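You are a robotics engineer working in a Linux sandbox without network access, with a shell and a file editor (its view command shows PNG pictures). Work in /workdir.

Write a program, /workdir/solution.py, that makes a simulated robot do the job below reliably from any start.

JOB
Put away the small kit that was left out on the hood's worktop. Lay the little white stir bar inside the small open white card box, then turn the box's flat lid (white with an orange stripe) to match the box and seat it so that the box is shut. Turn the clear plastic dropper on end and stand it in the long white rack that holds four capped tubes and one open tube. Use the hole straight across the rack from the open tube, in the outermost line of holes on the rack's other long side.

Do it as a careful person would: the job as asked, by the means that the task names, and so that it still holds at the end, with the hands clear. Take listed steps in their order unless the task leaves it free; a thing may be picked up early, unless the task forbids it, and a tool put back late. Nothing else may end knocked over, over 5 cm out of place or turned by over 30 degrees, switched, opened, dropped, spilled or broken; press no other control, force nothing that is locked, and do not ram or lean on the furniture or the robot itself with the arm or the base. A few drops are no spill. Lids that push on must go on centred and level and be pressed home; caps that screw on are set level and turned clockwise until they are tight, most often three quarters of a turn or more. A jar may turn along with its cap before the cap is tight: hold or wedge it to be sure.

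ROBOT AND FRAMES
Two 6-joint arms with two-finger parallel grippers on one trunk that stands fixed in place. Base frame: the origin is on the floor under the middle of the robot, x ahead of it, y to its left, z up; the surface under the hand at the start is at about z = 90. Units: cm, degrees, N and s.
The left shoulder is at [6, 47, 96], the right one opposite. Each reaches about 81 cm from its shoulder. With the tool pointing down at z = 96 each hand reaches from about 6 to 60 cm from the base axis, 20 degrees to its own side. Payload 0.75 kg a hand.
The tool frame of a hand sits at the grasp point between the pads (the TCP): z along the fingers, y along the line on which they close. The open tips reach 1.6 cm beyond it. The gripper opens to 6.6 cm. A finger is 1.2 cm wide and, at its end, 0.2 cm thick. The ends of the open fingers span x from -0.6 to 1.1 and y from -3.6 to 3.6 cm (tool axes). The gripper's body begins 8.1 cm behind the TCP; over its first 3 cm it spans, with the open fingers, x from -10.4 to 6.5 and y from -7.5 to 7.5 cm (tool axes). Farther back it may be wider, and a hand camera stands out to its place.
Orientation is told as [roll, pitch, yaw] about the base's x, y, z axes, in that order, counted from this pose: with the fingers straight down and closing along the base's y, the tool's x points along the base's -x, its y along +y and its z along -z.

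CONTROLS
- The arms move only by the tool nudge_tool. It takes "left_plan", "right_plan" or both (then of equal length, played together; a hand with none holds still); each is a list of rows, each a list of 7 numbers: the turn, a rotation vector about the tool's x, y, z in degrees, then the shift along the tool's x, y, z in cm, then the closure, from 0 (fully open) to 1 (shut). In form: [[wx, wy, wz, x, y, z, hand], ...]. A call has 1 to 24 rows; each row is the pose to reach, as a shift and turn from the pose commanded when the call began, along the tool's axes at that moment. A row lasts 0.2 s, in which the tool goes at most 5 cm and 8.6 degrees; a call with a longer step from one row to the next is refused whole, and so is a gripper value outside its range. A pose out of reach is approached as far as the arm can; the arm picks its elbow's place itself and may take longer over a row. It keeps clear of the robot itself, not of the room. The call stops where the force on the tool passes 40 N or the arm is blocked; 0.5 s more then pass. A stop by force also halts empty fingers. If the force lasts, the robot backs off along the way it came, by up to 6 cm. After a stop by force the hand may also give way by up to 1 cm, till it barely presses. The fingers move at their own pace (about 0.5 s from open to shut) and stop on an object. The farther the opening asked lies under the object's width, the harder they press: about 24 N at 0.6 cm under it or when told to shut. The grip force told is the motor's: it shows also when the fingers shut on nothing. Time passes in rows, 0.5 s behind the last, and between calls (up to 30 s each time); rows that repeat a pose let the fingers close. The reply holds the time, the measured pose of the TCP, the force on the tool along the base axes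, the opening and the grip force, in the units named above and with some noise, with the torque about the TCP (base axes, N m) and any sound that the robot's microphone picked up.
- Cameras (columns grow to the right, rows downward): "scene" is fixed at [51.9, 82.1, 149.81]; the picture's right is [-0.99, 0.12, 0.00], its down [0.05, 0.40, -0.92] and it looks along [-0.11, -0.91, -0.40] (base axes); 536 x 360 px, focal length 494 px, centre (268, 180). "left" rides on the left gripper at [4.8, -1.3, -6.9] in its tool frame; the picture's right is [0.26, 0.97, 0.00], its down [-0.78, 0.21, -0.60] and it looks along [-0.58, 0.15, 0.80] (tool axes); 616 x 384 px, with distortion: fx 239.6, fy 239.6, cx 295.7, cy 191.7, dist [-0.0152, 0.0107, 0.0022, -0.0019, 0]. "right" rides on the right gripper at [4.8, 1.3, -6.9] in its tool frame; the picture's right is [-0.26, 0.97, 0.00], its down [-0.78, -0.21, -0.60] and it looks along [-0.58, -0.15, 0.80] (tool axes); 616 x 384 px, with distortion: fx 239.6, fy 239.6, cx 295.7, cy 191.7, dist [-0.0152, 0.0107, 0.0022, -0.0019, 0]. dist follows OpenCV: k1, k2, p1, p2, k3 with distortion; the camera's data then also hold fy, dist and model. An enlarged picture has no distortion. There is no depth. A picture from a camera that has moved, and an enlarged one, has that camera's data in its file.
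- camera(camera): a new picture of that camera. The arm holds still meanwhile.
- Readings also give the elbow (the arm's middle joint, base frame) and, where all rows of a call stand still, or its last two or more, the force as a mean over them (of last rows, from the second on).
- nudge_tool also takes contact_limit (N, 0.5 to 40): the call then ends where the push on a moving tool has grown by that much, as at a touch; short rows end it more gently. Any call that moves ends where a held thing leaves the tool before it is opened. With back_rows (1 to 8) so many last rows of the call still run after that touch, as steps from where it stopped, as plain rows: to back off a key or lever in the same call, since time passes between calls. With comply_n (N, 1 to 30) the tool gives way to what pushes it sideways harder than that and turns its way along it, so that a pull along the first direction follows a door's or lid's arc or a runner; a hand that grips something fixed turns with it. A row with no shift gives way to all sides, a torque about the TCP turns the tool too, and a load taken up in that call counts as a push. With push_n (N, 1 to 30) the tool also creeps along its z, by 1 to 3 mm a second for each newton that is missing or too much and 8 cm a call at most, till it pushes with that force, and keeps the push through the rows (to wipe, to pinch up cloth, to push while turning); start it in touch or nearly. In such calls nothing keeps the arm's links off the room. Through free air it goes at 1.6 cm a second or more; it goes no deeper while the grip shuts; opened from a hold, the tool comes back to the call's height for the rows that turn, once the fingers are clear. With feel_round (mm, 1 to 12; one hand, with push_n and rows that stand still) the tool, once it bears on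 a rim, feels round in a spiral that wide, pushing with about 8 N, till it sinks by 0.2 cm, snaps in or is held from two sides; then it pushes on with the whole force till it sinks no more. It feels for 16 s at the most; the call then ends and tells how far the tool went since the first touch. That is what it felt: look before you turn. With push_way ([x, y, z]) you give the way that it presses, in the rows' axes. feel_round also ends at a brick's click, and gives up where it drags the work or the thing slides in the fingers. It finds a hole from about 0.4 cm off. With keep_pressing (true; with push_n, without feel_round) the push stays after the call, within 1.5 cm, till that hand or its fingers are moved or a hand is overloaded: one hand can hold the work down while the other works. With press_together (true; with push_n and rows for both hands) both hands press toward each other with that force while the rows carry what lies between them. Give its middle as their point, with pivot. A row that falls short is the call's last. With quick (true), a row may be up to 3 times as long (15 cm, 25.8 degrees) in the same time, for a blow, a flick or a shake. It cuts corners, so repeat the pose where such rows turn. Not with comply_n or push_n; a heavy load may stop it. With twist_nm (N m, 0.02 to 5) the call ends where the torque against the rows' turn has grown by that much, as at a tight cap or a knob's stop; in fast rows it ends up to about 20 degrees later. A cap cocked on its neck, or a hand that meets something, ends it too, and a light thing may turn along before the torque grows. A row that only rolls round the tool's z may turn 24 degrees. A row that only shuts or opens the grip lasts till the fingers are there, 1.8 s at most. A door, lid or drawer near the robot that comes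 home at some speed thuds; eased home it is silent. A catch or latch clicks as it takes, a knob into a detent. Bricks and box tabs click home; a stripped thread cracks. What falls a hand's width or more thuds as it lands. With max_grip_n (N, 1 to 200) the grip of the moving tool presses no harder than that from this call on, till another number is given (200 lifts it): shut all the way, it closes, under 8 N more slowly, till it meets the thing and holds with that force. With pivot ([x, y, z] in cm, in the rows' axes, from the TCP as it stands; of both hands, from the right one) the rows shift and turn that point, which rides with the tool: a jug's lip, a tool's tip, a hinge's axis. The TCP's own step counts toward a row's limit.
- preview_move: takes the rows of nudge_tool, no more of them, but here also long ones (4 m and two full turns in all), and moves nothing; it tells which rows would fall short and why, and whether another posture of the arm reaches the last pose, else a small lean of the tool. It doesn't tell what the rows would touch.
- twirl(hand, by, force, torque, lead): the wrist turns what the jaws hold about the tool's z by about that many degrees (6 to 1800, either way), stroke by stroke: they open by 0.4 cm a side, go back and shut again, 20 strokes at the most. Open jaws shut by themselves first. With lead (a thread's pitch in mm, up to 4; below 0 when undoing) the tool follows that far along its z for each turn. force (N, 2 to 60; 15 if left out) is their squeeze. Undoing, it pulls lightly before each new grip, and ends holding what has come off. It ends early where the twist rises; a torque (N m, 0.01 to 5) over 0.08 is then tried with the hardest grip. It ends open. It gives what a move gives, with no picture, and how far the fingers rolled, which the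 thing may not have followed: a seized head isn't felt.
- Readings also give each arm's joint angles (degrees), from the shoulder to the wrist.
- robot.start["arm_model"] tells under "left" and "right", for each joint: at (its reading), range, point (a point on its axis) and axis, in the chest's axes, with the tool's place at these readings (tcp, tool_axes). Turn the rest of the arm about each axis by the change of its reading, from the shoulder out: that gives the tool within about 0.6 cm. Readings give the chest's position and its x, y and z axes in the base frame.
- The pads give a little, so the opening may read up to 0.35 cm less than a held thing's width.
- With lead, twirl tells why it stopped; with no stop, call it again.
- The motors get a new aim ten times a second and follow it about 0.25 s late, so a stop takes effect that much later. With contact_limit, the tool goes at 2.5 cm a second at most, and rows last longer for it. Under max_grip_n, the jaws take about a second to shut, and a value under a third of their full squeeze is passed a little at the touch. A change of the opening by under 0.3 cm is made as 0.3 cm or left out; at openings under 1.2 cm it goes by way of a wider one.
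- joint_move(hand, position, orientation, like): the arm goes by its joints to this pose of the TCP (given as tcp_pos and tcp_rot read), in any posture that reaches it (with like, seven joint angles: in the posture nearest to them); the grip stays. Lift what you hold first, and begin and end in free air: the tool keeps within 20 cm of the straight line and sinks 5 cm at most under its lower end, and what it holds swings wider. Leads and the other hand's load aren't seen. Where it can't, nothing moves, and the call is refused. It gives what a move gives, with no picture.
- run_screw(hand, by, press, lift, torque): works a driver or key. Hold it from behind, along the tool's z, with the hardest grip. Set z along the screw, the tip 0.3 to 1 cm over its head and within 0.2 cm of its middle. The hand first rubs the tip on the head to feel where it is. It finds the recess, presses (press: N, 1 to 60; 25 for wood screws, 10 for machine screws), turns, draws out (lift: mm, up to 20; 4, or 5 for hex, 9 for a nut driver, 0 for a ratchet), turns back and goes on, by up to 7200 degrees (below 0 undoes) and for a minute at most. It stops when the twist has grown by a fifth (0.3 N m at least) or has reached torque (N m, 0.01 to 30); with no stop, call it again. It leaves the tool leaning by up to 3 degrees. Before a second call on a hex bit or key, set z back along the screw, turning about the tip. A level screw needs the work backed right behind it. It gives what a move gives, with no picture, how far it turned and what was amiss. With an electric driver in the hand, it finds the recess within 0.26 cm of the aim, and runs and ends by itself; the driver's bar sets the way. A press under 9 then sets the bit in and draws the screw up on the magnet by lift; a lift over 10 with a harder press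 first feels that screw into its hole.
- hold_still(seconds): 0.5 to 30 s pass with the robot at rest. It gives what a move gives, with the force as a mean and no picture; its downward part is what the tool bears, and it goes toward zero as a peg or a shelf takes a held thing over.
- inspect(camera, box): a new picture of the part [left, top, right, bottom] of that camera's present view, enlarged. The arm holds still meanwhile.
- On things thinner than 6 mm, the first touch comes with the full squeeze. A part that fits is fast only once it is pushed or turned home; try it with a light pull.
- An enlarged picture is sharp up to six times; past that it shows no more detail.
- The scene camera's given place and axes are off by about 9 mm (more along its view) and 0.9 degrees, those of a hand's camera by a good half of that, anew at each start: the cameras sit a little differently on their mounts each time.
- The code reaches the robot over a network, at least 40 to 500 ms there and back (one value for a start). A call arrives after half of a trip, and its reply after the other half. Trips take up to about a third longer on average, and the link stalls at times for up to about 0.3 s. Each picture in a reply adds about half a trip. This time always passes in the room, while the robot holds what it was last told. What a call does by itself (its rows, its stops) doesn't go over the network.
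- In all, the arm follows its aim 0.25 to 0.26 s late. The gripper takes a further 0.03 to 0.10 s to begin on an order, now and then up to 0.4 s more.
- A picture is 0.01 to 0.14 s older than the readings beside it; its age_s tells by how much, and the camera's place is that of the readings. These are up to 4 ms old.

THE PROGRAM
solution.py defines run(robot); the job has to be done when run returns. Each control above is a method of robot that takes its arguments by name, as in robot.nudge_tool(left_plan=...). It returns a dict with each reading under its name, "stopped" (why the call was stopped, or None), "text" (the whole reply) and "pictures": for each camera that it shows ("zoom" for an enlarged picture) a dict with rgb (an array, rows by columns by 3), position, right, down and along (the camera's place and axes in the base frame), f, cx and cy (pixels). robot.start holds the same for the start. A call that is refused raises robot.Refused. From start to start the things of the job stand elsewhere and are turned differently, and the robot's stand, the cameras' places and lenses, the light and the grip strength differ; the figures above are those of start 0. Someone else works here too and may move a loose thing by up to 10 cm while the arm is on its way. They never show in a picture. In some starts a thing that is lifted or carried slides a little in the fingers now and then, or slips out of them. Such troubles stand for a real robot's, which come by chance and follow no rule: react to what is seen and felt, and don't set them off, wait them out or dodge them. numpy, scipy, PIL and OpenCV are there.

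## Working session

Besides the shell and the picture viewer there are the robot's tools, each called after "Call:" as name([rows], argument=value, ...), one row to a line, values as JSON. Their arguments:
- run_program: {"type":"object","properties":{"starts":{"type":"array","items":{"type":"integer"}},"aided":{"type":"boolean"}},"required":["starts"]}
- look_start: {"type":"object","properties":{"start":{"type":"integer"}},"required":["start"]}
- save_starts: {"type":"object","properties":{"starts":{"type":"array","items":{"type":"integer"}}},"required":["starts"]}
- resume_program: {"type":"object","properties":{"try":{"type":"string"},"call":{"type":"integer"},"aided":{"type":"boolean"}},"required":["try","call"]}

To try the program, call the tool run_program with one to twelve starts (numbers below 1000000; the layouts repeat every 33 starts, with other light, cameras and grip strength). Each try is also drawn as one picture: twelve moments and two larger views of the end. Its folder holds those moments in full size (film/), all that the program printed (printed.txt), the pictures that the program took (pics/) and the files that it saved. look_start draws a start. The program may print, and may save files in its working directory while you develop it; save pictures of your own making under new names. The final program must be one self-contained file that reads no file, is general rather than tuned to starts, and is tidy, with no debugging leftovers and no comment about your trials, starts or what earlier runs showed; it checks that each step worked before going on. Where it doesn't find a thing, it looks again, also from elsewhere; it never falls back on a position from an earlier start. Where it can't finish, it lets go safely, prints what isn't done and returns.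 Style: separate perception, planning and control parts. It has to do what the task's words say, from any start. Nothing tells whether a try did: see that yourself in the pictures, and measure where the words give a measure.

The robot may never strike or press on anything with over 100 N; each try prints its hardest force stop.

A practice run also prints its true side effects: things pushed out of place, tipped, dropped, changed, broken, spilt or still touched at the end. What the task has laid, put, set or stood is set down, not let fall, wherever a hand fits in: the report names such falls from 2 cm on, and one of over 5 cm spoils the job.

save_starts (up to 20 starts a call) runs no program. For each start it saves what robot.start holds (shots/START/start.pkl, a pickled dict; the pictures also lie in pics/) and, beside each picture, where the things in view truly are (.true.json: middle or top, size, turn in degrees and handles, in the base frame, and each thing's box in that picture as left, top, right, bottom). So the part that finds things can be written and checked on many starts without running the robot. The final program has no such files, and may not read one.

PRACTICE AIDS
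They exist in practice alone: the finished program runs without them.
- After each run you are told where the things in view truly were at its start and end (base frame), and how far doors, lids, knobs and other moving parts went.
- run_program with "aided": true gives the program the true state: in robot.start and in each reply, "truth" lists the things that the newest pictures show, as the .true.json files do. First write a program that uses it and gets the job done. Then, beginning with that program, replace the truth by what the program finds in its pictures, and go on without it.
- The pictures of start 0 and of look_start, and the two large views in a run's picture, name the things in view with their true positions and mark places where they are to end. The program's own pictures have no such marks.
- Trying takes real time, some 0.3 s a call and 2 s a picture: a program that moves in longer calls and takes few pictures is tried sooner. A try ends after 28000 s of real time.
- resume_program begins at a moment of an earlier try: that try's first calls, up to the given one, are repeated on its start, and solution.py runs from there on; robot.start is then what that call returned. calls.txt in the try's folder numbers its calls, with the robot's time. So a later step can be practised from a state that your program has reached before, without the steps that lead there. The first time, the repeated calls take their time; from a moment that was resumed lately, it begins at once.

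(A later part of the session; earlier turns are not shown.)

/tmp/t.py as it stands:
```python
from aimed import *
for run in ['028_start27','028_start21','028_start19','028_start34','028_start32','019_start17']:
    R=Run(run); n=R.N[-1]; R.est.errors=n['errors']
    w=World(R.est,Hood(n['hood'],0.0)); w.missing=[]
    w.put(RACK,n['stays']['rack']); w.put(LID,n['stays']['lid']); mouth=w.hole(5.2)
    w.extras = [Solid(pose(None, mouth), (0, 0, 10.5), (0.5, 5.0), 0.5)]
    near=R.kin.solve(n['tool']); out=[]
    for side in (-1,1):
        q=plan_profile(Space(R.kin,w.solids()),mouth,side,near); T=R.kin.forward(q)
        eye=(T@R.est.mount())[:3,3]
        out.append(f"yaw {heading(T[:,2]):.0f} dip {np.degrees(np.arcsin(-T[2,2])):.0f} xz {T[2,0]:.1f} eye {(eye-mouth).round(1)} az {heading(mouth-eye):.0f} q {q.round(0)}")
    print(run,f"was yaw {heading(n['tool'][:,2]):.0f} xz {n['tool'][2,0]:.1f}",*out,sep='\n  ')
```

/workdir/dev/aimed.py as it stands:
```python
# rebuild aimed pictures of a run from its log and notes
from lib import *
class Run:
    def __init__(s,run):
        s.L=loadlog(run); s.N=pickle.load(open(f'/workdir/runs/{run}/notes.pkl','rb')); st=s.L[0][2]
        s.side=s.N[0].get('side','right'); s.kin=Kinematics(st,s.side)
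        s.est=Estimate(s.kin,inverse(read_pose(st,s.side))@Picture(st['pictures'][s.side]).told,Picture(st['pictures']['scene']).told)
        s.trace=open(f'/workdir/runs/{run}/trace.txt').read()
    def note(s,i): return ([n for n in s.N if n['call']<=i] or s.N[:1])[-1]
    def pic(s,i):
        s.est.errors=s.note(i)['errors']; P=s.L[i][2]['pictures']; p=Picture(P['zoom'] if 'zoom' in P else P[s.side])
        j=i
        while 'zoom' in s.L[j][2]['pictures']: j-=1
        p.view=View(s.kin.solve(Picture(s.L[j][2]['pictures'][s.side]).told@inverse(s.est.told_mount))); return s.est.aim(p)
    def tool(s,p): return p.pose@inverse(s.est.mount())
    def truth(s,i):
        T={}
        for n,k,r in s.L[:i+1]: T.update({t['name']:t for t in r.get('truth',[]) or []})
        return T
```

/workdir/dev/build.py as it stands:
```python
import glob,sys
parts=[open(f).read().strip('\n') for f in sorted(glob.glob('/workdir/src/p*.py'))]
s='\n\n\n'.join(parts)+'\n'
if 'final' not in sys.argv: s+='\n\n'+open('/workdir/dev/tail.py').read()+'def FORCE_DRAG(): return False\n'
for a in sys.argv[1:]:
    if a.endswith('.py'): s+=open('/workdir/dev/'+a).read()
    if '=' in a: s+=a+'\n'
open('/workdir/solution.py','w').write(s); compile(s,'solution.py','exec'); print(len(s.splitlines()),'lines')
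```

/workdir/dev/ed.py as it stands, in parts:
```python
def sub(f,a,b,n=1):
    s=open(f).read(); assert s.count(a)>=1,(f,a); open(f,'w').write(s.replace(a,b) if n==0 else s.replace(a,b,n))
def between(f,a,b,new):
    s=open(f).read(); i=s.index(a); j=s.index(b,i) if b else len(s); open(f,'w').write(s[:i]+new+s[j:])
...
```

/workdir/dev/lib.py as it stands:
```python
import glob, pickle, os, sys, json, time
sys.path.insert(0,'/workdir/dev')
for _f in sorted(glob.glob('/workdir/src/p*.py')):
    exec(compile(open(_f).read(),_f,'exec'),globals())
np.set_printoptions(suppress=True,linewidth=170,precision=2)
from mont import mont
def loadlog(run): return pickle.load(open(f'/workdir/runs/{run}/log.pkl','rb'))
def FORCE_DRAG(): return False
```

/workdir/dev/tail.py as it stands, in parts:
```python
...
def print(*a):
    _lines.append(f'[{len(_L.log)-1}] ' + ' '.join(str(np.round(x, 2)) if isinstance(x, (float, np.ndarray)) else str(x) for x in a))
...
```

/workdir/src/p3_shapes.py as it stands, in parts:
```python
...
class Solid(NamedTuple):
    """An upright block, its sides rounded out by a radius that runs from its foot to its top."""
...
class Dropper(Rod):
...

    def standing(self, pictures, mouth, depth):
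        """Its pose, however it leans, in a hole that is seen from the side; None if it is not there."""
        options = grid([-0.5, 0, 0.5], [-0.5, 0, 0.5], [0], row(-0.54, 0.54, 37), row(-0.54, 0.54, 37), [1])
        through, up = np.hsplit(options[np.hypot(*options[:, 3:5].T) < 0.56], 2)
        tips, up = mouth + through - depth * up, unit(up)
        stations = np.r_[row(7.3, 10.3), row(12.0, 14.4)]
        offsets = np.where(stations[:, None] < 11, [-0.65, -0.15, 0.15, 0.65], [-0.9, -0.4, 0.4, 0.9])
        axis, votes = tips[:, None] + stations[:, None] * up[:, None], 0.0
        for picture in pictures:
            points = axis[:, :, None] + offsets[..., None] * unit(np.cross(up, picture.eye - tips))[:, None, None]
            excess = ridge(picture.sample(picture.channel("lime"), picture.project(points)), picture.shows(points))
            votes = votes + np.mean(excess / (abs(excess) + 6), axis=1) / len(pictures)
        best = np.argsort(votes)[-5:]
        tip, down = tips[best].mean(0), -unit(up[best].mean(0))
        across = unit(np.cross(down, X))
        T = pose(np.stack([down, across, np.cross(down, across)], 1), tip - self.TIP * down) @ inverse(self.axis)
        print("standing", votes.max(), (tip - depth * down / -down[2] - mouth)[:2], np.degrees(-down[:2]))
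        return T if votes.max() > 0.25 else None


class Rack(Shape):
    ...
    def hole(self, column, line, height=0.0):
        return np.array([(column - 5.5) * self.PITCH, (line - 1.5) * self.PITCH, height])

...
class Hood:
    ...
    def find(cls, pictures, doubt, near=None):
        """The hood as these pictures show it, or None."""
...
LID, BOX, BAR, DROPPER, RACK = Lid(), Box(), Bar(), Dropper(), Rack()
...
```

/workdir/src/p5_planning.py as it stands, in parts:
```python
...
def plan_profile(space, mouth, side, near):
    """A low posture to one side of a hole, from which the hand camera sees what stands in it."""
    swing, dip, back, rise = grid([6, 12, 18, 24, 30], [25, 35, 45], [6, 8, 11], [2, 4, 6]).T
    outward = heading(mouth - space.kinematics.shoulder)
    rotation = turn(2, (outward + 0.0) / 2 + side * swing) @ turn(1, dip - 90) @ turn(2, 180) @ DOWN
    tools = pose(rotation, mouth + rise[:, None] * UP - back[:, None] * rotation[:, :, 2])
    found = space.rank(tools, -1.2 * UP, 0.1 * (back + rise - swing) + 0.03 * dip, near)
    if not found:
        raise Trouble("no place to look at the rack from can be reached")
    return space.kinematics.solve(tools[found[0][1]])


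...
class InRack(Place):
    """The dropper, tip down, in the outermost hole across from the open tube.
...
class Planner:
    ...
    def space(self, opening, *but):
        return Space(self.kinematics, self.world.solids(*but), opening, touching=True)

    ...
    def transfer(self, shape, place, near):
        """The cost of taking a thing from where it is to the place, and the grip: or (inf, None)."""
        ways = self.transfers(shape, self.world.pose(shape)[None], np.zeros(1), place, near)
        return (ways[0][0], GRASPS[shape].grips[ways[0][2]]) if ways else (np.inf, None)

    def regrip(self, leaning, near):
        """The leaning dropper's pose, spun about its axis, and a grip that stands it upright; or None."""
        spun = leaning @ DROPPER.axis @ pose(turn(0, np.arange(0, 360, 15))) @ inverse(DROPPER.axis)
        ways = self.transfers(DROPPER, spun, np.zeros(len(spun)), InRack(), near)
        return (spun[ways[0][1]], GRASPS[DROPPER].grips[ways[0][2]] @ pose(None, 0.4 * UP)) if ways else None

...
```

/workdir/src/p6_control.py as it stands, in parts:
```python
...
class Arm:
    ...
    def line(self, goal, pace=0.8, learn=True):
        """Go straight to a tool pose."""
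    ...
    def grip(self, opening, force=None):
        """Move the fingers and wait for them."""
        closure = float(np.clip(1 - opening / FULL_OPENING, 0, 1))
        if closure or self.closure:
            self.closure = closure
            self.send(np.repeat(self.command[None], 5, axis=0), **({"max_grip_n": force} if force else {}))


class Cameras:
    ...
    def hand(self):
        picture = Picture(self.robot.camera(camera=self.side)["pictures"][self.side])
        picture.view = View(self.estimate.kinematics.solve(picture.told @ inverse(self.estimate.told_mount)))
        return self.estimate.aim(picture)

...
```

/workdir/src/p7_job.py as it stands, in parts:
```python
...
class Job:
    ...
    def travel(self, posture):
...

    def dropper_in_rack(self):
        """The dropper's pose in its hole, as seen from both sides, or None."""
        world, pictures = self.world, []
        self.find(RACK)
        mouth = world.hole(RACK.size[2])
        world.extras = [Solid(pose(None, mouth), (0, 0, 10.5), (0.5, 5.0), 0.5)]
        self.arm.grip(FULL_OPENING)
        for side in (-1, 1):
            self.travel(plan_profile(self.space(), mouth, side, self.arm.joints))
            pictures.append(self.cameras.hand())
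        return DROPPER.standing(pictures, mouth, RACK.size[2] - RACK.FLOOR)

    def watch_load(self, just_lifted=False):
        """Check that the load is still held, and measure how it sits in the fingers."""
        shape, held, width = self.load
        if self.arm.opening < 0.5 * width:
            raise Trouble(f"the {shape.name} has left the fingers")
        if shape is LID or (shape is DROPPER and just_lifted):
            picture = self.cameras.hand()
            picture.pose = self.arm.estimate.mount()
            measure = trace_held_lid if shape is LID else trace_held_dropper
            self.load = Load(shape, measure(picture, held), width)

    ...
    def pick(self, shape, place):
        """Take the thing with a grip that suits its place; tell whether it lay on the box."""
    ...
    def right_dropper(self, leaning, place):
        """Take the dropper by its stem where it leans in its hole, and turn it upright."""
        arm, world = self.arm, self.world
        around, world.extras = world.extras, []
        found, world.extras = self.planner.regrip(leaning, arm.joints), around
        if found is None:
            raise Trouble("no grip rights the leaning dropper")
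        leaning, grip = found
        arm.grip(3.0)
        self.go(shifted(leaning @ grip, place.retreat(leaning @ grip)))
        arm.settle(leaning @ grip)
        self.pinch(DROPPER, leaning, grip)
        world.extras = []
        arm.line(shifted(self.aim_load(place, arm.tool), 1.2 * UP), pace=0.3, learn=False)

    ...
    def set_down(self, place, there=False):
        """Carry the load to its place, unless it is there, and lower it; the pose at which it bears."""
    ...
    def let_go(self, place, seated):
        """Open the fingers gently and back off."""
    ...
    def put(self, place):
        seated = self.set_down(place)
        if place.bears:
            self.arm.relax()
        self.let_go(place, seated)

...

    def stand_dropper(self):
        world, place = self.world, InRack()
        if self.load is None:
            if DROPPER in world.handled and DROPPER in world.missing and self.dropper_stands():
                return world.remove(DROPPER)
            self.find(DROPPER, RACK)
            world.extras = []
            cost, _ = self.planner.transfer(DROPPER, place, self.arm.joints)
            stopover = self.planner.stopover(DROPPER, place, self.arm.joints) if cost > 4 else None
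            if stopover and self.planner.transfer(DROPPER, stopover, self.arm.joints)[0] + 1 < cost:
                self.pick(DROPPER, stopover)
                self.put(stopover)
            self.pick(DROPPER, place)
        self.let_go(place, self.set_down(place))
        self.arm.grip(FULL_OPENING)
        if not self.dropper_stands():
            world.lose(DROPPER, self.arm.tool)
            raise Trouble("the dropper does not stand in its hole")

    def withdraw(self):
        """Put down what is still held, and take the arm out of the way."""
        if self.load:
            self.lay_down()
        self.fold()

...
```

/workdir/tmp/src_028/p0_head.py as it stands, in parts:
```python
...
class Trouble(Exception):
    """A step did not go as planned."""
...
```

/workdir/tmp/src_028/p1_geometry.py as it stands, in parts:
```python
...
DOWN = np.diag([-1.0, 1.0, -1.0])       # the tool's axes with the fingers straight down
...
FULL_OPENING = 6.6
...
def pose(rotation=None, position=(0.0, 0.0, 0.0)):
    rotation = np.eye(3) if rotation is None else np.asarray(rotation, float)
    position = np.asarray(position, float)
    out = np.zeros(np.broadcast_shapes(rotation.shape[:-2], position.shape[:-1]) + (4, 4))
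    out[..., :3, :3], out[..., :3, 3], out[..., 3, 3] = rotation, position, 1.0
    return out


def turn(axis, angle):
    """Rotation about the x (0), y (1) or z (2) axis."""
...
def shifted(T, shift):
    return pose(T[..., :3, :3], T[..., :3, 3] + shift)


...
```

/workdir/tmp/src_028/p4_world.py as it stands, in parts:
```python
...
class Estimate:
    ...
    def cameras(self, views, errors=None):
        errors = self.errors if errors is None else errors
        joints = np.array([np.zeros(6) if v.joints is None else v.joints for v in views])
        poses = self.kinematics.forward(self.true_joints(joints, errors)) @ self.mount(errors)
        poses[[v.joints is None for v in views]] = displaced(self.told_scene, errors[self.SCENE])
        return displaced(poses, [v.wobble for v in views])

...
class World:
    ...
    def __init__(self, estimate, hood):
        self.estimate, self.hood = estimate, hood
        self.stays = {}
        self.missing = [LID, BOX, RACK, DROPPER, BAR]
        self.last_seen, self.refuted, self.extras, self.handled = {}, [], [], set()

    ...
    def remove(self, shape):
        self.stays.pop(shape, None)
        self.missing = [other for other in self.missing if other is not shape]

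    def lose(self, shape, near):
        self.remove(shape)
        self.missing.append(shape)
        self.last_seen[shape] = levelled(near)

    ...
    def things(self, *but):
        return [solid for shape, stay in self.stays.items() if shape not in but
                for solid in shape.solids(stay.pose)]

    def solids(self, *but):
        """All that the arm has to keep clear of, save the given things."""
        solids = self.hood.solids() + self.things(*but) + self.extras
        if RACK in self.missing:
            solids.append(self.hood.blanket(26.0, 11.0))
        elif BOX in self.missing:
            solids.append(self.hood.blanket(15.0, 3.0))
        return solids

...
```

```bash
cd /workdir && cat > /tmp/e.py <<'EOF'
from ed import *
sub(p5,"turn(2, (outward + 0.0) / 2 + side * swing) @ turn(1, dip - 90) @ turn(2, 180) @ DOWN","turn(2, outward / 2 + side * swing) @ turn(1, dip - 90) @ DOWN")
between(p7,"    def stand_dropper(self):","    def withdraw(self):",'''    def fetch_dropper(self, place):
        """Take the dropper, after laying it down anew if no good grip takes it straight to its place."""
        self.find(DROPPER, RACK)
        cost, _ = self.planner.transfer(DROPPER, place, self.arm.joints)
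        stopover = self.planner.stopover(DROPPER, place, self.arm.joints) if cost > 4 else None
        if stopover and self.planner.transfer(DROPPER, stopover, self.arm.joints)[0] + 1 < cost:
            self.pick(DROPPER, stopover)
            self.put(stopover)
        self.pick(DROPPER, place)

    def stand_dropper(self):
        world, place = self.world, InRack()
        for _ in range(4):
            standing = self.dropper_in_rack() if self.load is None and world.in_rack else None
            if standing is not None and DROPPER.lean(standing) < 15:
                return
            if standing is not None:
                self.right_dropper(standing, place)
            elif self.load is None:
                if world.in_rack:
                    world.in_rack = False
                    world.lose(DROPPER, self.arm.tool)
                self.fetch_dropper(place)
            seated = self.set_down(place, there=standing is not None)
            world.in_rack = True
            self.let_go(place, seated)
        raise Trouble("the dropper does not stand upright in its hole")

''')
EOF
dev/x /tmp/e.py; python dev/build.py; dev/x /tmp/t.py; cat dev/ed.py
```

```text
2459 lines
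028_start27
  was yaw 15 xz -0.9
  yaw -13 dip 25 xz -0.9 eye [-18.1   5.4   4.7] az -17 q [ 56.  47.  47. -65.  69.  84.]
  yaw 29 dip 45 xz -0.7 eye [-12.2  -5.4   7.4] az 24 q [36. 37. 54. -7. 44. 10.]
028_start21
  was yaw 29 xz -0.9
  yaw -9 dip 25 xz -0.9 eye [-15.1   3.3   4.1] az -12 q [ 46.  48.  47. -63.  56.  79.]
  yaw 33 dip 35 xz -0.8 eye [-11.6  -6.4   5.6] az 29 q [ 28.  37.  62.   8.  27. -10.]
028_start19
  was yaw 4 xz -0.8
  yaw -17 dip 25 xz -0.9 eye [-12.6   5.1   3.3] az -22 q [ 45.  38.  67. -70.  58.  93.]
  yaw 37 dip 45 xz -0.7 eye [-10.5  -6.4   7.9] az 31 q [ 23.  27.  71.  17.  39. -24.]
028_start34
  was yaw 10 xz -0.8
  yaw -14 dip 25 xz -0.9 eye [-12.7   4.5   2.8] az -19 q [ 52.  35.  72. -70.  62.  97.]
  yaw 40 dip 45 xz -0.7 eye [-10.2  -7.    7.4] az 34 q [ 30.  22.  80.  13.  34. -19.]
028_start32
  was yaw 35 xz -0.8
  yaw -34 dip 25 xz -0.9 eye [-11.8   6.3   2.8] az -28 q [  9.   9. 114. -91.  38. 113.]
  yaw 26 dip 35 xz -0.8 eye [-11.   -6.9   5.1] az 32 q [-25.  12. 102.  63.  46. -90.]
019_start17
  was yaw -0 xz -0.9
  yaw -18 dip 25 xz -0.9 eye [-13.2   4.9   2.7] az -20 q [ 43.  32.  78. -73.  56.  98.]
  yaw 36 dip 45 xz -0.7 eye [-10.9  -7.2   7.4] az 33 q [ 20.  22.  79.  20.  36. -28.]
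def sub(f,a,b,n=1):
    s=open(f).read(); assert s.count(a)>=1,(f,a); open(f,'w').write(s.replace(a,b) if n==0 else s.replace(a,b,n))
def between(f,a,b,new):
    s=open(f).read(); i=s.index(a); j=s.index(b,i) if b else len(s); open(f,'w').write(s[:i]+new+s[j:])
p1,p2,p3,p4,p5,p6,p7=['/workdir/src/'+n for n in('p1_geometry.py','p2_picture.py','p3_shapes.py','p4_world.py','p5_planning.py','p6_control.py','p7_job.py')]
```

```bash
cd /workdir && cat > /tmp/e.py <<'EOF'
from ed import *
between(p7,"    def stand_dropper(self):","    def withdraw(self):",'''    def stand_dropper(self):
        world, place, leaning = self.world, InRack(), None
        if self.load is None and DROPPER in world.handled and DROPPER not in world.stays:
            leaning = self.dropper_in_rack()
            if DROPPER.upright(leaning):
                return
        if leaning is not None:
            self.right_dropper(leaning, place)
        elif self.load is None:
            self.fetch_dropper(place)
        self.let_go(place, self.set_down(place, there=leaning is not None))
        if not DROPPER.upright(self.dropper_in_rack()):
            raise Trouble("the dropper does not stand upright in its hole")

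''')
sub(p7,'''        self.find(DROPPER, RACK)
        cost, _''','''        self.find(DROPPER, RACK)
        self.world.planted = []
        cost, _''')
between(p7,"    def dropper_in_rack(self):","    def watch_load(",'''    def dropper_in_rack(self):
        """The dropper's pose in its hole, as seen from both sides; or else it counts as missing."""
        world, pictures = self.world, []
        self.find(RACK)
        mouth = world.hole(RACK.size[2])
        world.planted = [Solid(pose(None, mouth), (0, 0, 10.5), (0.5, 5.0), 0.5)]
        self.arm.grip(FULL_OPENING)
        for side in (-1, 1):
            self.travel(plan_profile(self.space(), mouth, side, self.arm.joints))
            pictures.append(self.cameras.hand())
        standing = DROPPER.standing(pictures, mouth, RACK.size[2] - RACK.FLOOR)
        if standing is not None:
            world.remove(DROPPER)
        elif DROPPER not in world.missing:
            world.lose(DROPPER, pose(None, mouth))
        return standing

''')
sub(p7,'''        around, world.extras = world.extras, []
        found, world.extras = self.planner.regrip(leaning, arm.joints), around
''','''        found = self.planner.regrip(leaning, arm.joints)
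''')
sub(p7,"        world.extras = []\n        arm.line(shifted(self.aim_load","        world.planted = []\n        arm.line(shifted(self.aim_load")
sub(p4,"self.refuted, self.extras, self.handled","self.refuted, self.planted, self.handled")
sub(p4,"self.things(*but) + self.extras","self.things(*but) + ([] if DROPPER in but else self.planted)")
sub(p3,'''    def standing(self, pictures''','''    def upright(self, T):
        return T is not None and -(T @ self.axis)[2, 0] > np.cos(np.radians(15))

    def standing(self, pictures''')
EOF
dev/x /tmp/e.py; grep -n extras src/* dev/*.py | head; python dev/build.py exp_drop.py "_INC=[3,1.5,0,5,-1.5,7,3]"
```

```text
2489 lines
```

Call:
run_program(starts=[27,37,19], aided=true)

```text
start 27: the program ran to its end; ended at 658 s after 344 calls; force stops 0; side effects: none; picture: runs/034_start27/film.png
truly, at the start (base frame, cm): stir bar middle [43.8, -12.0, 90.5], turned 153.0 degrees; indicator paper box middle [40.7, -3.6, 91.3], turned -143.0 degrees; dropper middle [53.2, -7.9, 90.7], turned 76.0 degrees; sample rack front hole top [65.2, -6.5, 90.5], turned -92.0 degrees; heat knob middle [37.9, -21.5, 96.6], turned to 0.0 degrees (shut 0.0, open 270.0); stir knob middle [37.9, -31.0, 96.6], turned to 90.0 degrees (shut 0.0, open 270.0); large flask middle [49.8, -26.0, 110.1], turned -104.0 degrees; hotplate stirrer middle [46.3, -26.2, 115.0], turned -90.0 degrees; box lid middle [43.0, 5.0, 90.1], turned -90.0 degrees; hotplate power switch middle [44.9, -34.2, 92.9], turned to 11.0 degrees (shut -11.0, open 11.0); tube cap middle [70.7, -14.3, 99.9], turned -115.0 degrees; tube cap middle [70.8, -12.4, 99.9], turned -70.0 degrees; tube cap middle [70.8, -10.5, 99.9], turned -105.0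 degrees; tube cap middle [70.9, -8.6, 99.9], turned -120.0 degrees; sample tube middle [70.7, -14.3, 95.3], turned -115.0 degrees; rubber stopper middle [66.0, 27.0, 103.7], turned -60.0 degrees
truly, at the end (base frame, cm): stir bar middle [43.8, -12.0, 90.5], turned 153.0 degrees; indicator paper box middle [40.7, -3.6, 91.3], turned -143.0 degrees; dropper middle [63.4, -5.7, 97.7], turned -33.0 degrees; sample rack front hole top [64.8, -6.4, 90.5], turned -92.0 degrees; tube cap middle [70.5, -8.4, 99.9], turned -120.0 degrees; tube cap middle [70.5, -10.3, 99.9], turned -105.0 degrees; tube cap middle [70.5, -12.4, 99.9], turned -69.0 degrees; tube cap middle [70.5, -14.4, 99.9], turned -114.0 degrees; sample tube middle [70.5, -8.4, 95.3], turned -120.0 degrees; sample tube middle [70.5, -10.4, 95.3], turned -105.0 degrees; sample tube middle [70.5, -12.4, 95.3], turned -69.0 degrees; blank tube middle [70.6, -6.7, 94.5], turned -89.0 degrees; sample tube middle [70.5, -14.4, 95.3], turned -114.0 degrees; sample rack middle [67.7, -5.5, 92.6], turned -92.0 degrees; large flask middle [49.8, -26.0, 110.1], turned -104.0 degrees; hotplate stirrer middle [46.3, -26.2, 115.0], turned -90.0 degrees
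truly, parts that move: heat knob turns from 0 (shut) to 270 (open) degrees: 0 at the start, 0 to 0 on the way, 0 at the end; stir knob turns from 0 (shut) to 270 (open) degrees: 90 at the start, 90 to 90 on the way, 90 at the end; hotplate power switch turns from -11 (shut) to 11 (open) degrees: 11 at the start, 11 to 11 on the way, 11 at the end
2.0 c [-0.6  0.6  7.7] rack [67.7, -5.5, 92.6] seen 5.98
[278] EXP -1.5 tilt 83 yaw -170.0 c [0.4 0.1 7.7] rack [67.7, -5.5, 92.6] -> tilt 71 yaw -175.0 c [1.3 0.2 7.4] rack [67.7, -5.5, 92.6] seen 19.18
[313] EXP 7 tilt 88 yaw -68.0 c [-0.7  0.8  7.7] rack [67.8, -5.3, 92.6] -> tilt 93 yaw -53.0 c [-1.4  1.3  7. ] rack [67.8, -5.3, 92.6] seen 28.48
[344] EXP 3 tilt 90 yaw -58.0 c [-0.6  0.4  8.1] rack [67.7, -5.5, 92.6] -> tilt 101 yaw -33.0 c [-1.4  0.7  7.2] rack [67.7, -5.5, 92.6] seen 24.82 cpu 40s calls 345

start 37: the program ran to its end; ended at 205 s after 110 calls; force stops 0; side effects: none; picture: runs/034_start37/film.png
truly, at the start (base frame, cm): stir bar middle [47.1, -18.7, 90.5], turned 174.0 degrees; indicator paper box middle [46.5, -8.7, 91.3], turned 61.0 degrees; dropper middle [57.3, -9.8, 90.7], turned -95.0 degrees; sample rack front hole top [70.2, -11.5, 90.5], turned -92.0 degrees; heat knob middle [42.9, -26.5, 96.6], turned to 0.0 degrees (shut 0.0, open 270.0); large flask middle [54.8, -31.0, 110.1], turned -104.0 degrees; thermometer middle [54.8, -31.4, 116.6], turned -135.0 degrees; hotplate stirrer middle [51.3, -31.2, 115.0], turned -90.0 degrees; box lid middle [48.0, 0.0, 90.1], turned -90.0 degrees; small beaker middle [70.0, 46.0, 93.6], turned -125.0 degrees; teaspoon middle [68.5, 65.5, 90.7], turned -84.0 degrees; battery balance tare key middle [75.1, 54.1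, 93.6], slid to -0.0 (shut 0.0, open 0.2); rubber stopper middle [71.0, 22.0, 103.7], turned -60.0 degrees; mixer switch middle [75.1, 32.6, 92.9], turned to -11.0 degrees (shut -11.0, open 11.0); small flask middle [71.0, 22.0, 96.8], turned -60.0 degrees
truly, at the end (base frame, cm): stir bar middle [47.1, -18.7, 90.5], turned 174.0 degrees; indicator paper box middle [46.5, -8.7, 91.3], turned 61.0 degrees; dropper middle [68.7, -11.2, 97.8], turned -16.0 degrees; sample rack front hole top [70.2, -11.5, 90.5], turned -92.0 degrees; tube cap middle [75.9, -13.6, 99.9], turned -120.0 degrees; sample tube middle [75.9, -13.6, 95.3], turned -120.0 degrees; blank tube middle [75.9, -11.7, 94.5], turned -90.0 degrees; tube cap middle [75.8, -15.5, 99.9], turned -105.0 degrees; sample rack middle [73.1, -10.6, 92.6], turned -92.0 degrees; sample tube middle [75.8, -15.5, 95.3], turned -105.0 degrees; tube cap middle [75.8, -17.4, 99.9], turned -70.0 degrees; sample tube middle [75.8, -17.4, 95.3], turned -70.0 degrees; tube cap middle [75.7, -19.3, 99.9], turned -115.0 degrees; sample tube middle [75.7, -19.3, 95.3], turned -115.0 degrees; hotplate cord middle [87.1, -22.9, 91.7]; box lid middle [48.0, 0.0, 90.1], turned -90.0 degrees
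truly, parts that move: heat knob turns from 0 (shut) to 270 (open) degrees: 0 at the start, 0 to 0 on the way, 0 at the end; battery balance tare key slides from 0 (shut) to 2 (open) mm: -0 at the start, -0 to -0 on the way, -0 at the end; mixer switch turns from -11 (shut) to 11 (open) degrees: -11 at the start, -11 to -11 on the way, -11 at the end; stir knob turns from 0 (shut) to 270 (open) degrees: 90 at the start, 90 to 90 on the way, 90 at the end
^^^^^^^^^^^^^^^^^^^^^^^^^^^^^^^^
  File "solution.py", line 1802, in send
    self.call("nudge_tool", **{self.side + "_plan": rows}, **options)
    ~~~~~~~~~^^^^^^^^^^^^^^^^^^^^^^^^^^^^^^^^^^^^^^^^^^^^^^^^^^^^^^^^
  File "solution.py", line 1787, in call
    raise Trouble(f"a move was cut short ({self.reading['stopped'] or 'out of reach'})")
<run_path>.Trouble: a move was cut short (out of reach)

[110] Traceback (most recent call last):
  File "solution.py", line 2458, in run
    try: _run(_L)
         ~~~~^^^^
  File "solution.py", line 2482,  cpu 33s calls 111

start 19: the program ran to its end; ended at 298 s after 144 calls; force stops 0; side effects: dropper is still touched; picture: runs/034_start19/film.png
truly, at the start (base frame, cm): stir bar middle [45.1, -23.0, 90.5], turned -12.0 degrees; indicator paper box middle [37.4, -14.8, 91.4], turned 118.0 degrees; dropper middle [53.7, -10.8, 90.7], turned 76.0 degrees; sample rack front hole top [65.2, -16.5, 90.5], turned -92.0 degrees; heat knob middle [37.9, -31.5, 96.6], turned to 0.0 degrees (shut 0.0, open 270.0); thermometer middle [49.8, -36.4, 116.6], turned -135.0 degrees; large flask middle [49.8, -36.0, 110.1], turned -104.0 degrees; stir knob middle [37.9, -41.0, 96.6], turned to 90.0 degrees (shut 0.0, open 270.0); hotplate stirrer middle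 [46.3, -36.2, 115.0], turned -90.0 degrees; box lid middle [43.0, -5.0, 90.1], turned -90.0 degrees; small beaker middle [65.0, 41.0, 93.6], turned -125.0 degrees; tube cap middle [70.7, -24.3, 99.9], turned -115.0 degrees; tube cap middle [70.8, -22.4, 99.9], turned -70.0 degrees; teaspoon middle [63.5, 60.5, 90.7], turned -84.0 degrees; tube cap middle [70.8, -20.5, 99.9], turned -105.0 degrees; tube cap middle [70.9, -18.6, 99.9], turned -120.0 degrees
truly, at the end (base frame, cm): stir bar middle [45.1, -23.0, 90.5], turned -12.0 degrees; indicator paper box middle [37.4, -14.8, 91.4], turned 118.0 degrees; dropper middle [65.1, -16.4, 102.9], turned 43.0 degrees; sample rack front hole top [64.9, -16.2, 90.5], turned -92.0 degrees; tube cap middle [70.6, -18.4, 99.9], turned -121.0 degrees; tube cap middle [70.5, -20.3, 99.9], turned -105.0 degrees; tube cap middle [70.5, -22.1, 99.9], turned -70.0 degrees; sample tube middle [70.6, -18.4, 95.3], turned -121.0 degrees; blank tube middle [70.7, -16.5, 94.5], turned -91.0 degrees; tube cap middle [70.4, -24.0, 99.9], turned -115.0 degrees; sample tube middle [70.5, -20.3, 95.3], turned -105.0 degrees; sample tube middle [70.5, -22.2, 95.3], turned -70.0 degrees; sample rack middle [67.8, -15.4, 92.6], turned -92.0 degrees; sample tube middle [70.4, -24.1, 95.3], turned -115.0 degrees; hotplate cord middle [82.1, -27.9, 91.7]; large flask middle [49.8, -36.0, 110.1], turned -104.0 degrees
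truly, parts that move: heat knob turns from 0 (shut) to 270 (open) degrees: 0 at the start, 0 to 0 on the way, 0 at the end; stir knob turns from 0 (shut) to 270 (open) degrees: 90 at the start, 90 to 90 on the way, 90 at the end
eated); job.arm.grip(FULL_OPENING)
  File "solution.py", line 2441, in g
    r = f(self, *a, **k)
  File "solution.py", line 2234, in set_down
    self.lower(shifted(goal, height * UP), point)
    ~~~~~~~~~~^^^^^^^^^^^^^^^^^^^^^^^^^^^^^^^^^^^
  File "solution.py", line 2196, in lower
    raise Trouble("the hand was held up on its way down")
<run_path>.Trouble: the hand was held up on its way down

[87] EXP 3 tilt 90 yaw -81.0 c [-0.8  0.5  7.7] rack [68.1, -15.5, 92.6] -> tilt 90 yaw -74.0 c [-0.8  0.6  7.7] rack [68.2, -15.5, 92.6] seen 7.17
[121] EXP 1.5 tilt 86 yaw -170.0 c [-0.4  0.2  7.8] rack [67.6, -15.5, 92.6] -> tilt 68 yaw -171.0 c [1.2 0.4 7.4] rack [67.6, -15.5, 92.6] seen 21.76
[144] Traceback (most recent call last):
  File "solution.py", line 2458, in run
    try: _run(_L)
         ~~~~^^^^
  File "solution.py", line 2482,  cpu 28s calls 145
```

```bash
cd /workdir && for s in 27 37 19; do echo == $s; grep -h "EXP\|regripped\|standing\|above\|touch\|width\|Trouble\|line [0-9]*, in" runs/034_start$s/printed.txt | cut -c1-220; done; cat dev/tail.py
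```

```text
== 27
[278] EXP -1.5 tilt 83 yaw -170.0 c [0.4 0.1 7.7] rack [67.7, -5.5, 92.6] -> tilt 71 yaw -175.0 c [1.3 0.2 7.4] rack [67.7, -5.5, 92.6] seen 19.18
[313] EXP 7 tilt 88 yaw -68.0 c [-0.7  0.8  7.7] rack [67.8, -5.3, 92.6] -> tilt 93 yaw -53.0 c [-1.4  1.3  7. ] rack [67.8, -5.3, 92.6] seen 28.48
[344] EXP 3 tilt 90 yaw -58.0 c [-0.6  0.4  8.1] rack [67.7, -5.5, 92.6] -> tilt 101 yaw -33.0 c [-1.4  0.7  7.2] rack [67.7, -5.5, 92.6] seen 24.82 cpu 40s calls 345
== 37
  File "solution.py", line 1802, in send
  File "solution.py", line 1787, in call
    raise Trouble(f"a move was cut short ({self.reading['stopped'] or 'out of reach'})")
<run_path>.Trouble: a move was cut short (out of reach)
  File "solution.py", line 2458, in run
== 19
  File "solution.py", line 2441, in g
  File "solution.py", line 2234, in set_down
  File "solution.py", line 2196, in lower
    raise Trouble("the hand was held up on its way down")
<run_path>.Trouble: the hand was held up on its way down
[87] EXP 3 tilt 90 yaw -81.0 c [-0.8  0.5  7.7] rack [68.1, -15.5, 92.6] -> tilt 90 yaw -74.0 c [-0.8  0.6  7.7] rack [68.2, -15.5, 92.6] seen 7.17
[121] EXP 1.5 tilt 86 yaw -170.0 c [-0.4  0.2  7.8] rack [67.6, -15.5, 92.6] -> tilt 68 yaw -171.0 c [1.2 0.4 7.4] rack [67.6, -15.5, 92.6] seen 21.76
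  File "solution.py", line 2458, in run
import pickle, time, traceback
np.set_printoptions(suppress=True, linewidth=170, precision=2)
_run = run
class _Log:
    def __init__(s, robot): s.r = robot; s.log = [('start', {}, robot.start)]; s.Refused = robot.Refused; s.start = robot.start; s.notes = []; s.truth = {}
    def __getattr__(s, n):
        def f(**k):
            r = getattr(s.r, n)(**k); s.log.append((n, k, r))
            for t in r.get('truth', []) or []: s.truth[t['name']] = t
            return r
        return f
_L = None
_lines = []
def print(*a):
    _lines.append(f'[{len(_L.log)-1}] ' + ' '.join(str(np.round(x, 2)) if isinstance(x, (float, np.ndarray)) else str(x) for x in a))
def _wrap(cls, name, after=None):
    f = getattr(cls, name)
    def g(self, *a, **k):
        if after is None: print('>', name, *[getattr(x, 'name', type(x).__name__) for x in a])
        r = f(self, *a, **k)
        if after: after(self, a, r)
        return r
    setattr(cls, name, g)
def _note(job, a, r):
    w = job.world
    _L.notes.append(dict(call=len(_L.log)-1, errors=job.arm.estimate.errors.copy(), stays={s.name: t.pose.copy() for s, t in w.stays.items()}, hood=w.hood.pose,
                         load=job.load and (job.load.shape.name, job.load.pose), tool=job.arm.tool, side=job.arm.side))
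def _obs(job, a, r): _note(job, a, r); print('  observe', a[0].name, r, 'missing', [s.name for s in job.world.missing])
for _n in ('pick', 'set_down', 'let_go', 'press_home', 'study', 'fold'): _wrap(Job, _n)
_wrap(Job, 'observe', _obs); _wrap(Job, 'watch_load', _note)
_wrap(World, 'put', lambda w, a, r: print('  world.put', a[0].name, a[1][:3, 3], heading(a[1][:, 0])))
_wrap(World, 'lose', lambda w, a, r: print('  world.lose', a[0].name))
def run(robot):
    global _L
    import builtins
    _L = _Log(robot); t0 = time.process_time()
    try: _run(_L)
    except Exception: print(traceback.format_exc()); builtins.print(traceback.format_exc()[-400:])
    finally:
        pickle.dump(_L.log, open('log.pkl', 'wb')); pickle.dump(_L.notes, open('notes.pkl', 'wb')); open('trace.txt', 'w').write('\n'.join(_lines) + '\n')
        builtins.print('\n'.join(l[:150] for l in _lines if l.split('] ', 1)[1][:1].isupper())[-500:], f'cpu {time.process_time()-t0:.0f}s calls {len(_L.log)}')
```

```bash
cd /workdir && for s in 27 37 19; do echo == $s; grep -h "EXP\|regripped\|standing\|above\|width\|Trouble\|line [0-9]*, in" runs/034_start$s/trace.txt | cut -c1-200; done
```

```text
== 27
[57] width 0.61
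[66] above [-0.2  -0.09 -1.11 -0.3   0.3   0.04]
[93] width 0.63
[124] above [-0.03  0.06 -0.67 -0.01 -0.    0.12]
[137] standing 0.43132484 [-0.3  0.5] [-2.74  3.43]
[137] EXP 3 tilt 88 yaw -92.0 c [-0.6  0.5  7.7] rack [68.0, -5.6, 92.6] -> tilt 89 yaw -80.0 c [-0.7  0.6  7.7] rack [68.0, -5.6, 92.6] seen 4.39
[143] width 0.61
[144] regripped tilt 88 yaw -110.0 c [-0.4 -0.1  8.5] rack [68.0, -5.6, 92.6]
[164] above [-0.04 -0.03 -0.8  -0.    0.11 -0.03]
[176] standing 0.36695415 [-0.3  0.5] [-4.45 -1.71]
[176] EXP 1.5 tilt 89 yaw -95.0 c [-0.6  0.2  7.7] rack [67.9, -5.6, 92.6] -> tilt 91 yaw -23.0 c [-0.8  0.1  7.7] rack [67.9, -5.6, 92.6] seen 4.77
[183] width 0.65
[185] regripped tilt 86 yaw -149.0 c [-0.2 -0.2  9.3] rack [67.9, -5.6, 92.6]
[196] above [ 0.05 -0.02 -0.61 -0.1  -0.23  0.06]
[209] standing 0.44643497 [0.5 0.5] [17.16  8.42]
[209] EXP 0 tilt 86 yaw -156.0 c [-0.5  0.   7.8] rack [67.9, -5.5, 92.6] -> tilt 67 yaw -156.0 c [1.2 0.7 7.4] rack [67.9, -5.5, 92.6] seen 19.49
[214] width 0.63
[219] regripped tilt 86 yaw -116.0 c [-0.5  0.5  8.8] rack [67.9, -5.6, 92.6]
[230] above [ 0.04  0.03 -0.5   0.33 -0.14 -0.05]
[242] standing 0.4201179 [-0.5  0.5] [-1.37  5.81]
[242] EXP 5 tilt 86 yaw -112.0 c [-0.6  0.6  7.7] rack [67.7, -5.5, 92.6] -> tilt 86 yaw -112.0 c [-0.6  0.6  7.7] rack [67.7, -5.5, 92.6] seen 5.98
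[250] width 0.65
[252] regripped tilt 82 yaw -167.0 c [ 0.7 -0.3  8.5] rack [67.7, -5.5, 92.6]
[265] above [ 0.   -0.03 -0.82 -0.04 -0.05  0.18]
[278] standing 0.49013782 [-0.   0.4] [18.83 -0.  ]
[278] EXP -1.5 tilt 83 yaw -170.0 c [0.4 0.1 7.7] rack [67.7, -5.5, 92.6] -> tilt 71 yaw -175.0 c [1.3 0.2 7.4] rack [67.7, -5.5, 92.6] seen 19.18
[286] width 0.63
[290] regripped tilt 87 yaw -74.0 c [-0.4  0.6  8.7] rack [67.7, -5.5, 92.6]
[300] above [ 0.03  0.01 -0.74 -0.01 -0.08  0.04]
[313] standing 0.35830712 [-0.5  0.5] [-16.92  21.45]
[313] EXP 7 tilt 88 yaw -68.0 c [-0.7  0.8  7.7] rack [67.8, -5.3, 92.6] -> tilt 93 yaw -53.0 c [-1.4  1.3  7. ] rack [67.8, -5.3, 92.6] seen 28.48
[318] width 0.63
[320] regripped tilt 89 yaw -88.0 c [-0.4  0.   9.1] rack [67.8, -5.5, 92.6]
[332] above [-0.06  0.03 -0.82  0.08  0.07  0.26]
[344] standing 0.36030048 [-0.49  0.3 ] [-21.45  10.87]
[344] EXP 3 tilt 90 yaw -58.0 c [-0.6  0.4  8.1] rack [67.7, -5.5, 92.6] -> tilt 101 yaw -33.0 c [-1.4  0.7  7.2] rack [67.7, -5.5, 92.6] seen 24.82
== 37
[50] width 0.67
[60] above [-0.06  0.06 -0.66  0.06  0.23  0.11]
[82] width 0.67
[105] above [-0.07 -0.07 -1.09 -0.17  0.39 -0.05]
  File "solution.py", line 2458, in run
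  File "solution.py", line 2482, in _run
  File "solution.py", line 2441, in g
  File "solution.py", line 2247, in let_go
  File "solution.py", line 1882, in grip
  File "solution.py", line 1802, in send
  File "solution.py", line 1787, in call
    raise Trouble(f"a move was cut short ({self.reading['stopped'] or 'out of reach'})")
<run_path>.Trouble: a move was cut short (out of reach)
== 19
[52] width 0.61
[74] above [-0.02  0.   -0.77 -0.09  0.11  0.22]
[87] standing 0.31835622 [0.1 0.5] [-6.09  3.74]
[87] EXP 3 tilt 90 yaw -81.0 c [-0.8  0.5  7.7] rack [68.1, -15.5, 92.6] -> tilt 90 yaw -74.0 c [-0.8  0.6  7.7] rack [68.2, -15.5, 92.6] seen 7.17
[94] width 0.61
[95] regripped tilt 85 yaw -176.0 c [-0.5 -0.1  8.6] rack [68.0, -15.5, 92.6]
[109] above [-0.01 -0.1  -0.63 -0.11  0.04 -0.24]
[121] standing 0.5543954 [-0.2  0.5] [21.05  2.87]
[121] EXP 1.5 tilt 86 yaw -170.0 c [-0.4  0.2  7.8] rack [67.6, -15.5, 92.6] -> tilt 68 yaw -171.0 c [1.2 0.4 7.4] rack [67.6, -15.5, 92.6] seen 21.76
[127] width 0.61
[131] regripped tilt 90 yaw 82.0 c [ 0.1 -0.1  9.3] rack [67.8, -15.4, 92.6]
  File "solution.py", line 2458, in run
  File "solution.py", line 2482, in _run
  File "solution.py", line 2441, in g
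  File "solution.py", line 2234, in set_down
  File "solution.py", line 2196, in lower
    raise Trouble("the hand was held up on its way down")
<run_path>.Trouble: the hand was held up on its way down
```

```bash
cd /workdir && cat > /tmp/t.py <<'EOF'
from aimed import *
R=Run('034_start37')
for i in range(104,len(R.L)):
    n,k,r=R.L[i]; print(i,n,len(k.get('right_plan',[])),np.round(k.get('right_plan',[[0]])[-1],2), r['right_joint angles'], r['right_tcp_pos'], r['right_force'])
print(R.L[-1][2]['text'])
EOF
dev/x /tmp/t.py; grep -l "out of reach" runs/0[23]*/trace.txt
```

```text
104 nudge_tool 2 [-0.23  0.09  0.24  0.15  0.08  0.06  1.  ] [35.5, 45.7, 0.0, 55.5, -57.6, 25.8, 62.9] [68.7, -11.24, 98.8] [-1.1, -2.5, 7.1]
105 nudge_tool 2 [ 0.2  -0.11  0.12 -0.15 -0.06 -0.    1.  ] [35.5, 45.7, 0.0, 55.4, -57.4, 25.8, 63.0] [68.7, -11.23, 98.81] [-4.6, -3.8, 6.0]
106 nudge_tool 5 [-0.16 -0.81  0.01 -0.85  0.48 -0.85  1.  ] [35.8, 45.6, 0.0, 55.8, -58.7, 25.9, 63.9] [68.53, -11.12, 98.8] [12.6, 7.6, 2.2]
107 nudge_tool 4 [-0.1   0.93 -0.42  1.65  0.15  0.78  1.  ] [35.8, 45.6, 0.0, 56.0, -59.5, 25.9, 64.7] [68.52, -11.14, 98.77] [-5.3, -6.5, 7.2]
108 nudge_tool 4 [-0.26 -0.1  -0.    0.19  0.1   0.1   1.  ] [35.8, 45.6, 0.0, 56.3, -60.8, 25.2, 65.9] [68.53, -11.0, 98.73] [-5.7, -5.6, 8.9]
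109 nudge_tool 5 [ 0.43  0.4   0.4   0.37 -0.14  0.1   1.  ] [35.8, 45.6, 0.0, 56.4, -61.1, 25.3, 66.8] [68.54, -11.03, 98.72] [4.0, 1.9, 11.5]
110 nudge_tool 5 [0.   0.   0.   0.   0.   0.   0.84] [35.9, 45.6, 0.0, 56.4, -61.3, 25.3, 67.0] [68.53, -11.03, 98.73] [1.9, 2.0, -0.8]
t: 204.5
left_tcp_pos: [16.43, 46.97, 111.66]
left_tcp_rot: [0.0, -0.7, -0.1]
left_force: [-0.1, 1.1, -0.3]
left_mean force: [-0.12, -0.2, 0.06]
left_wrist_torque: [-0.03, -0.02, -0.02]
left_width: 6.59
left_grip_force: 0.0
left_joint angles: [0.1, -46.8, 0.0, 115.8, 0.0, 110.4, 0.0]
left_elbow: [-11.78, 46.99, 120.91]
right_tcp_pos: [68.53, -11.03, 98.73]
right_tcp_rot: [-3.7, -67.1, 15.9]
right_force: [1.9, 2.0, -0.8]
right_mean force: [4.19, 4.36, 0.65]
right_wrist_torque: [-0.18, 0.05, -0.28]
right_width: 1.07
right_grip_force: 0.0
right_joint angles: [35.9, 45.6, 0.0, 56.4, -61.3, 25.3, 67.0]
right_elbow: [26.69, -32.0, 112.7]
right hand out of reach, approached as far as the arm can: row 1 (row 1: the arm can't take that pose from this posture; short by 0.0 cm and 3.0 degrees)
right joints allow a turn about the tool's z of: [110.0, -240.0]
chest position: [0.01, -0.0, 96.01]
chest axes: [[1.0, 0.0, 0.0], [0.0, 1.0, 0.0], [0.0, 0.0, 1.0]]
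runs/031_start27/trace.txt
runs/034_start37/trace.txt
```

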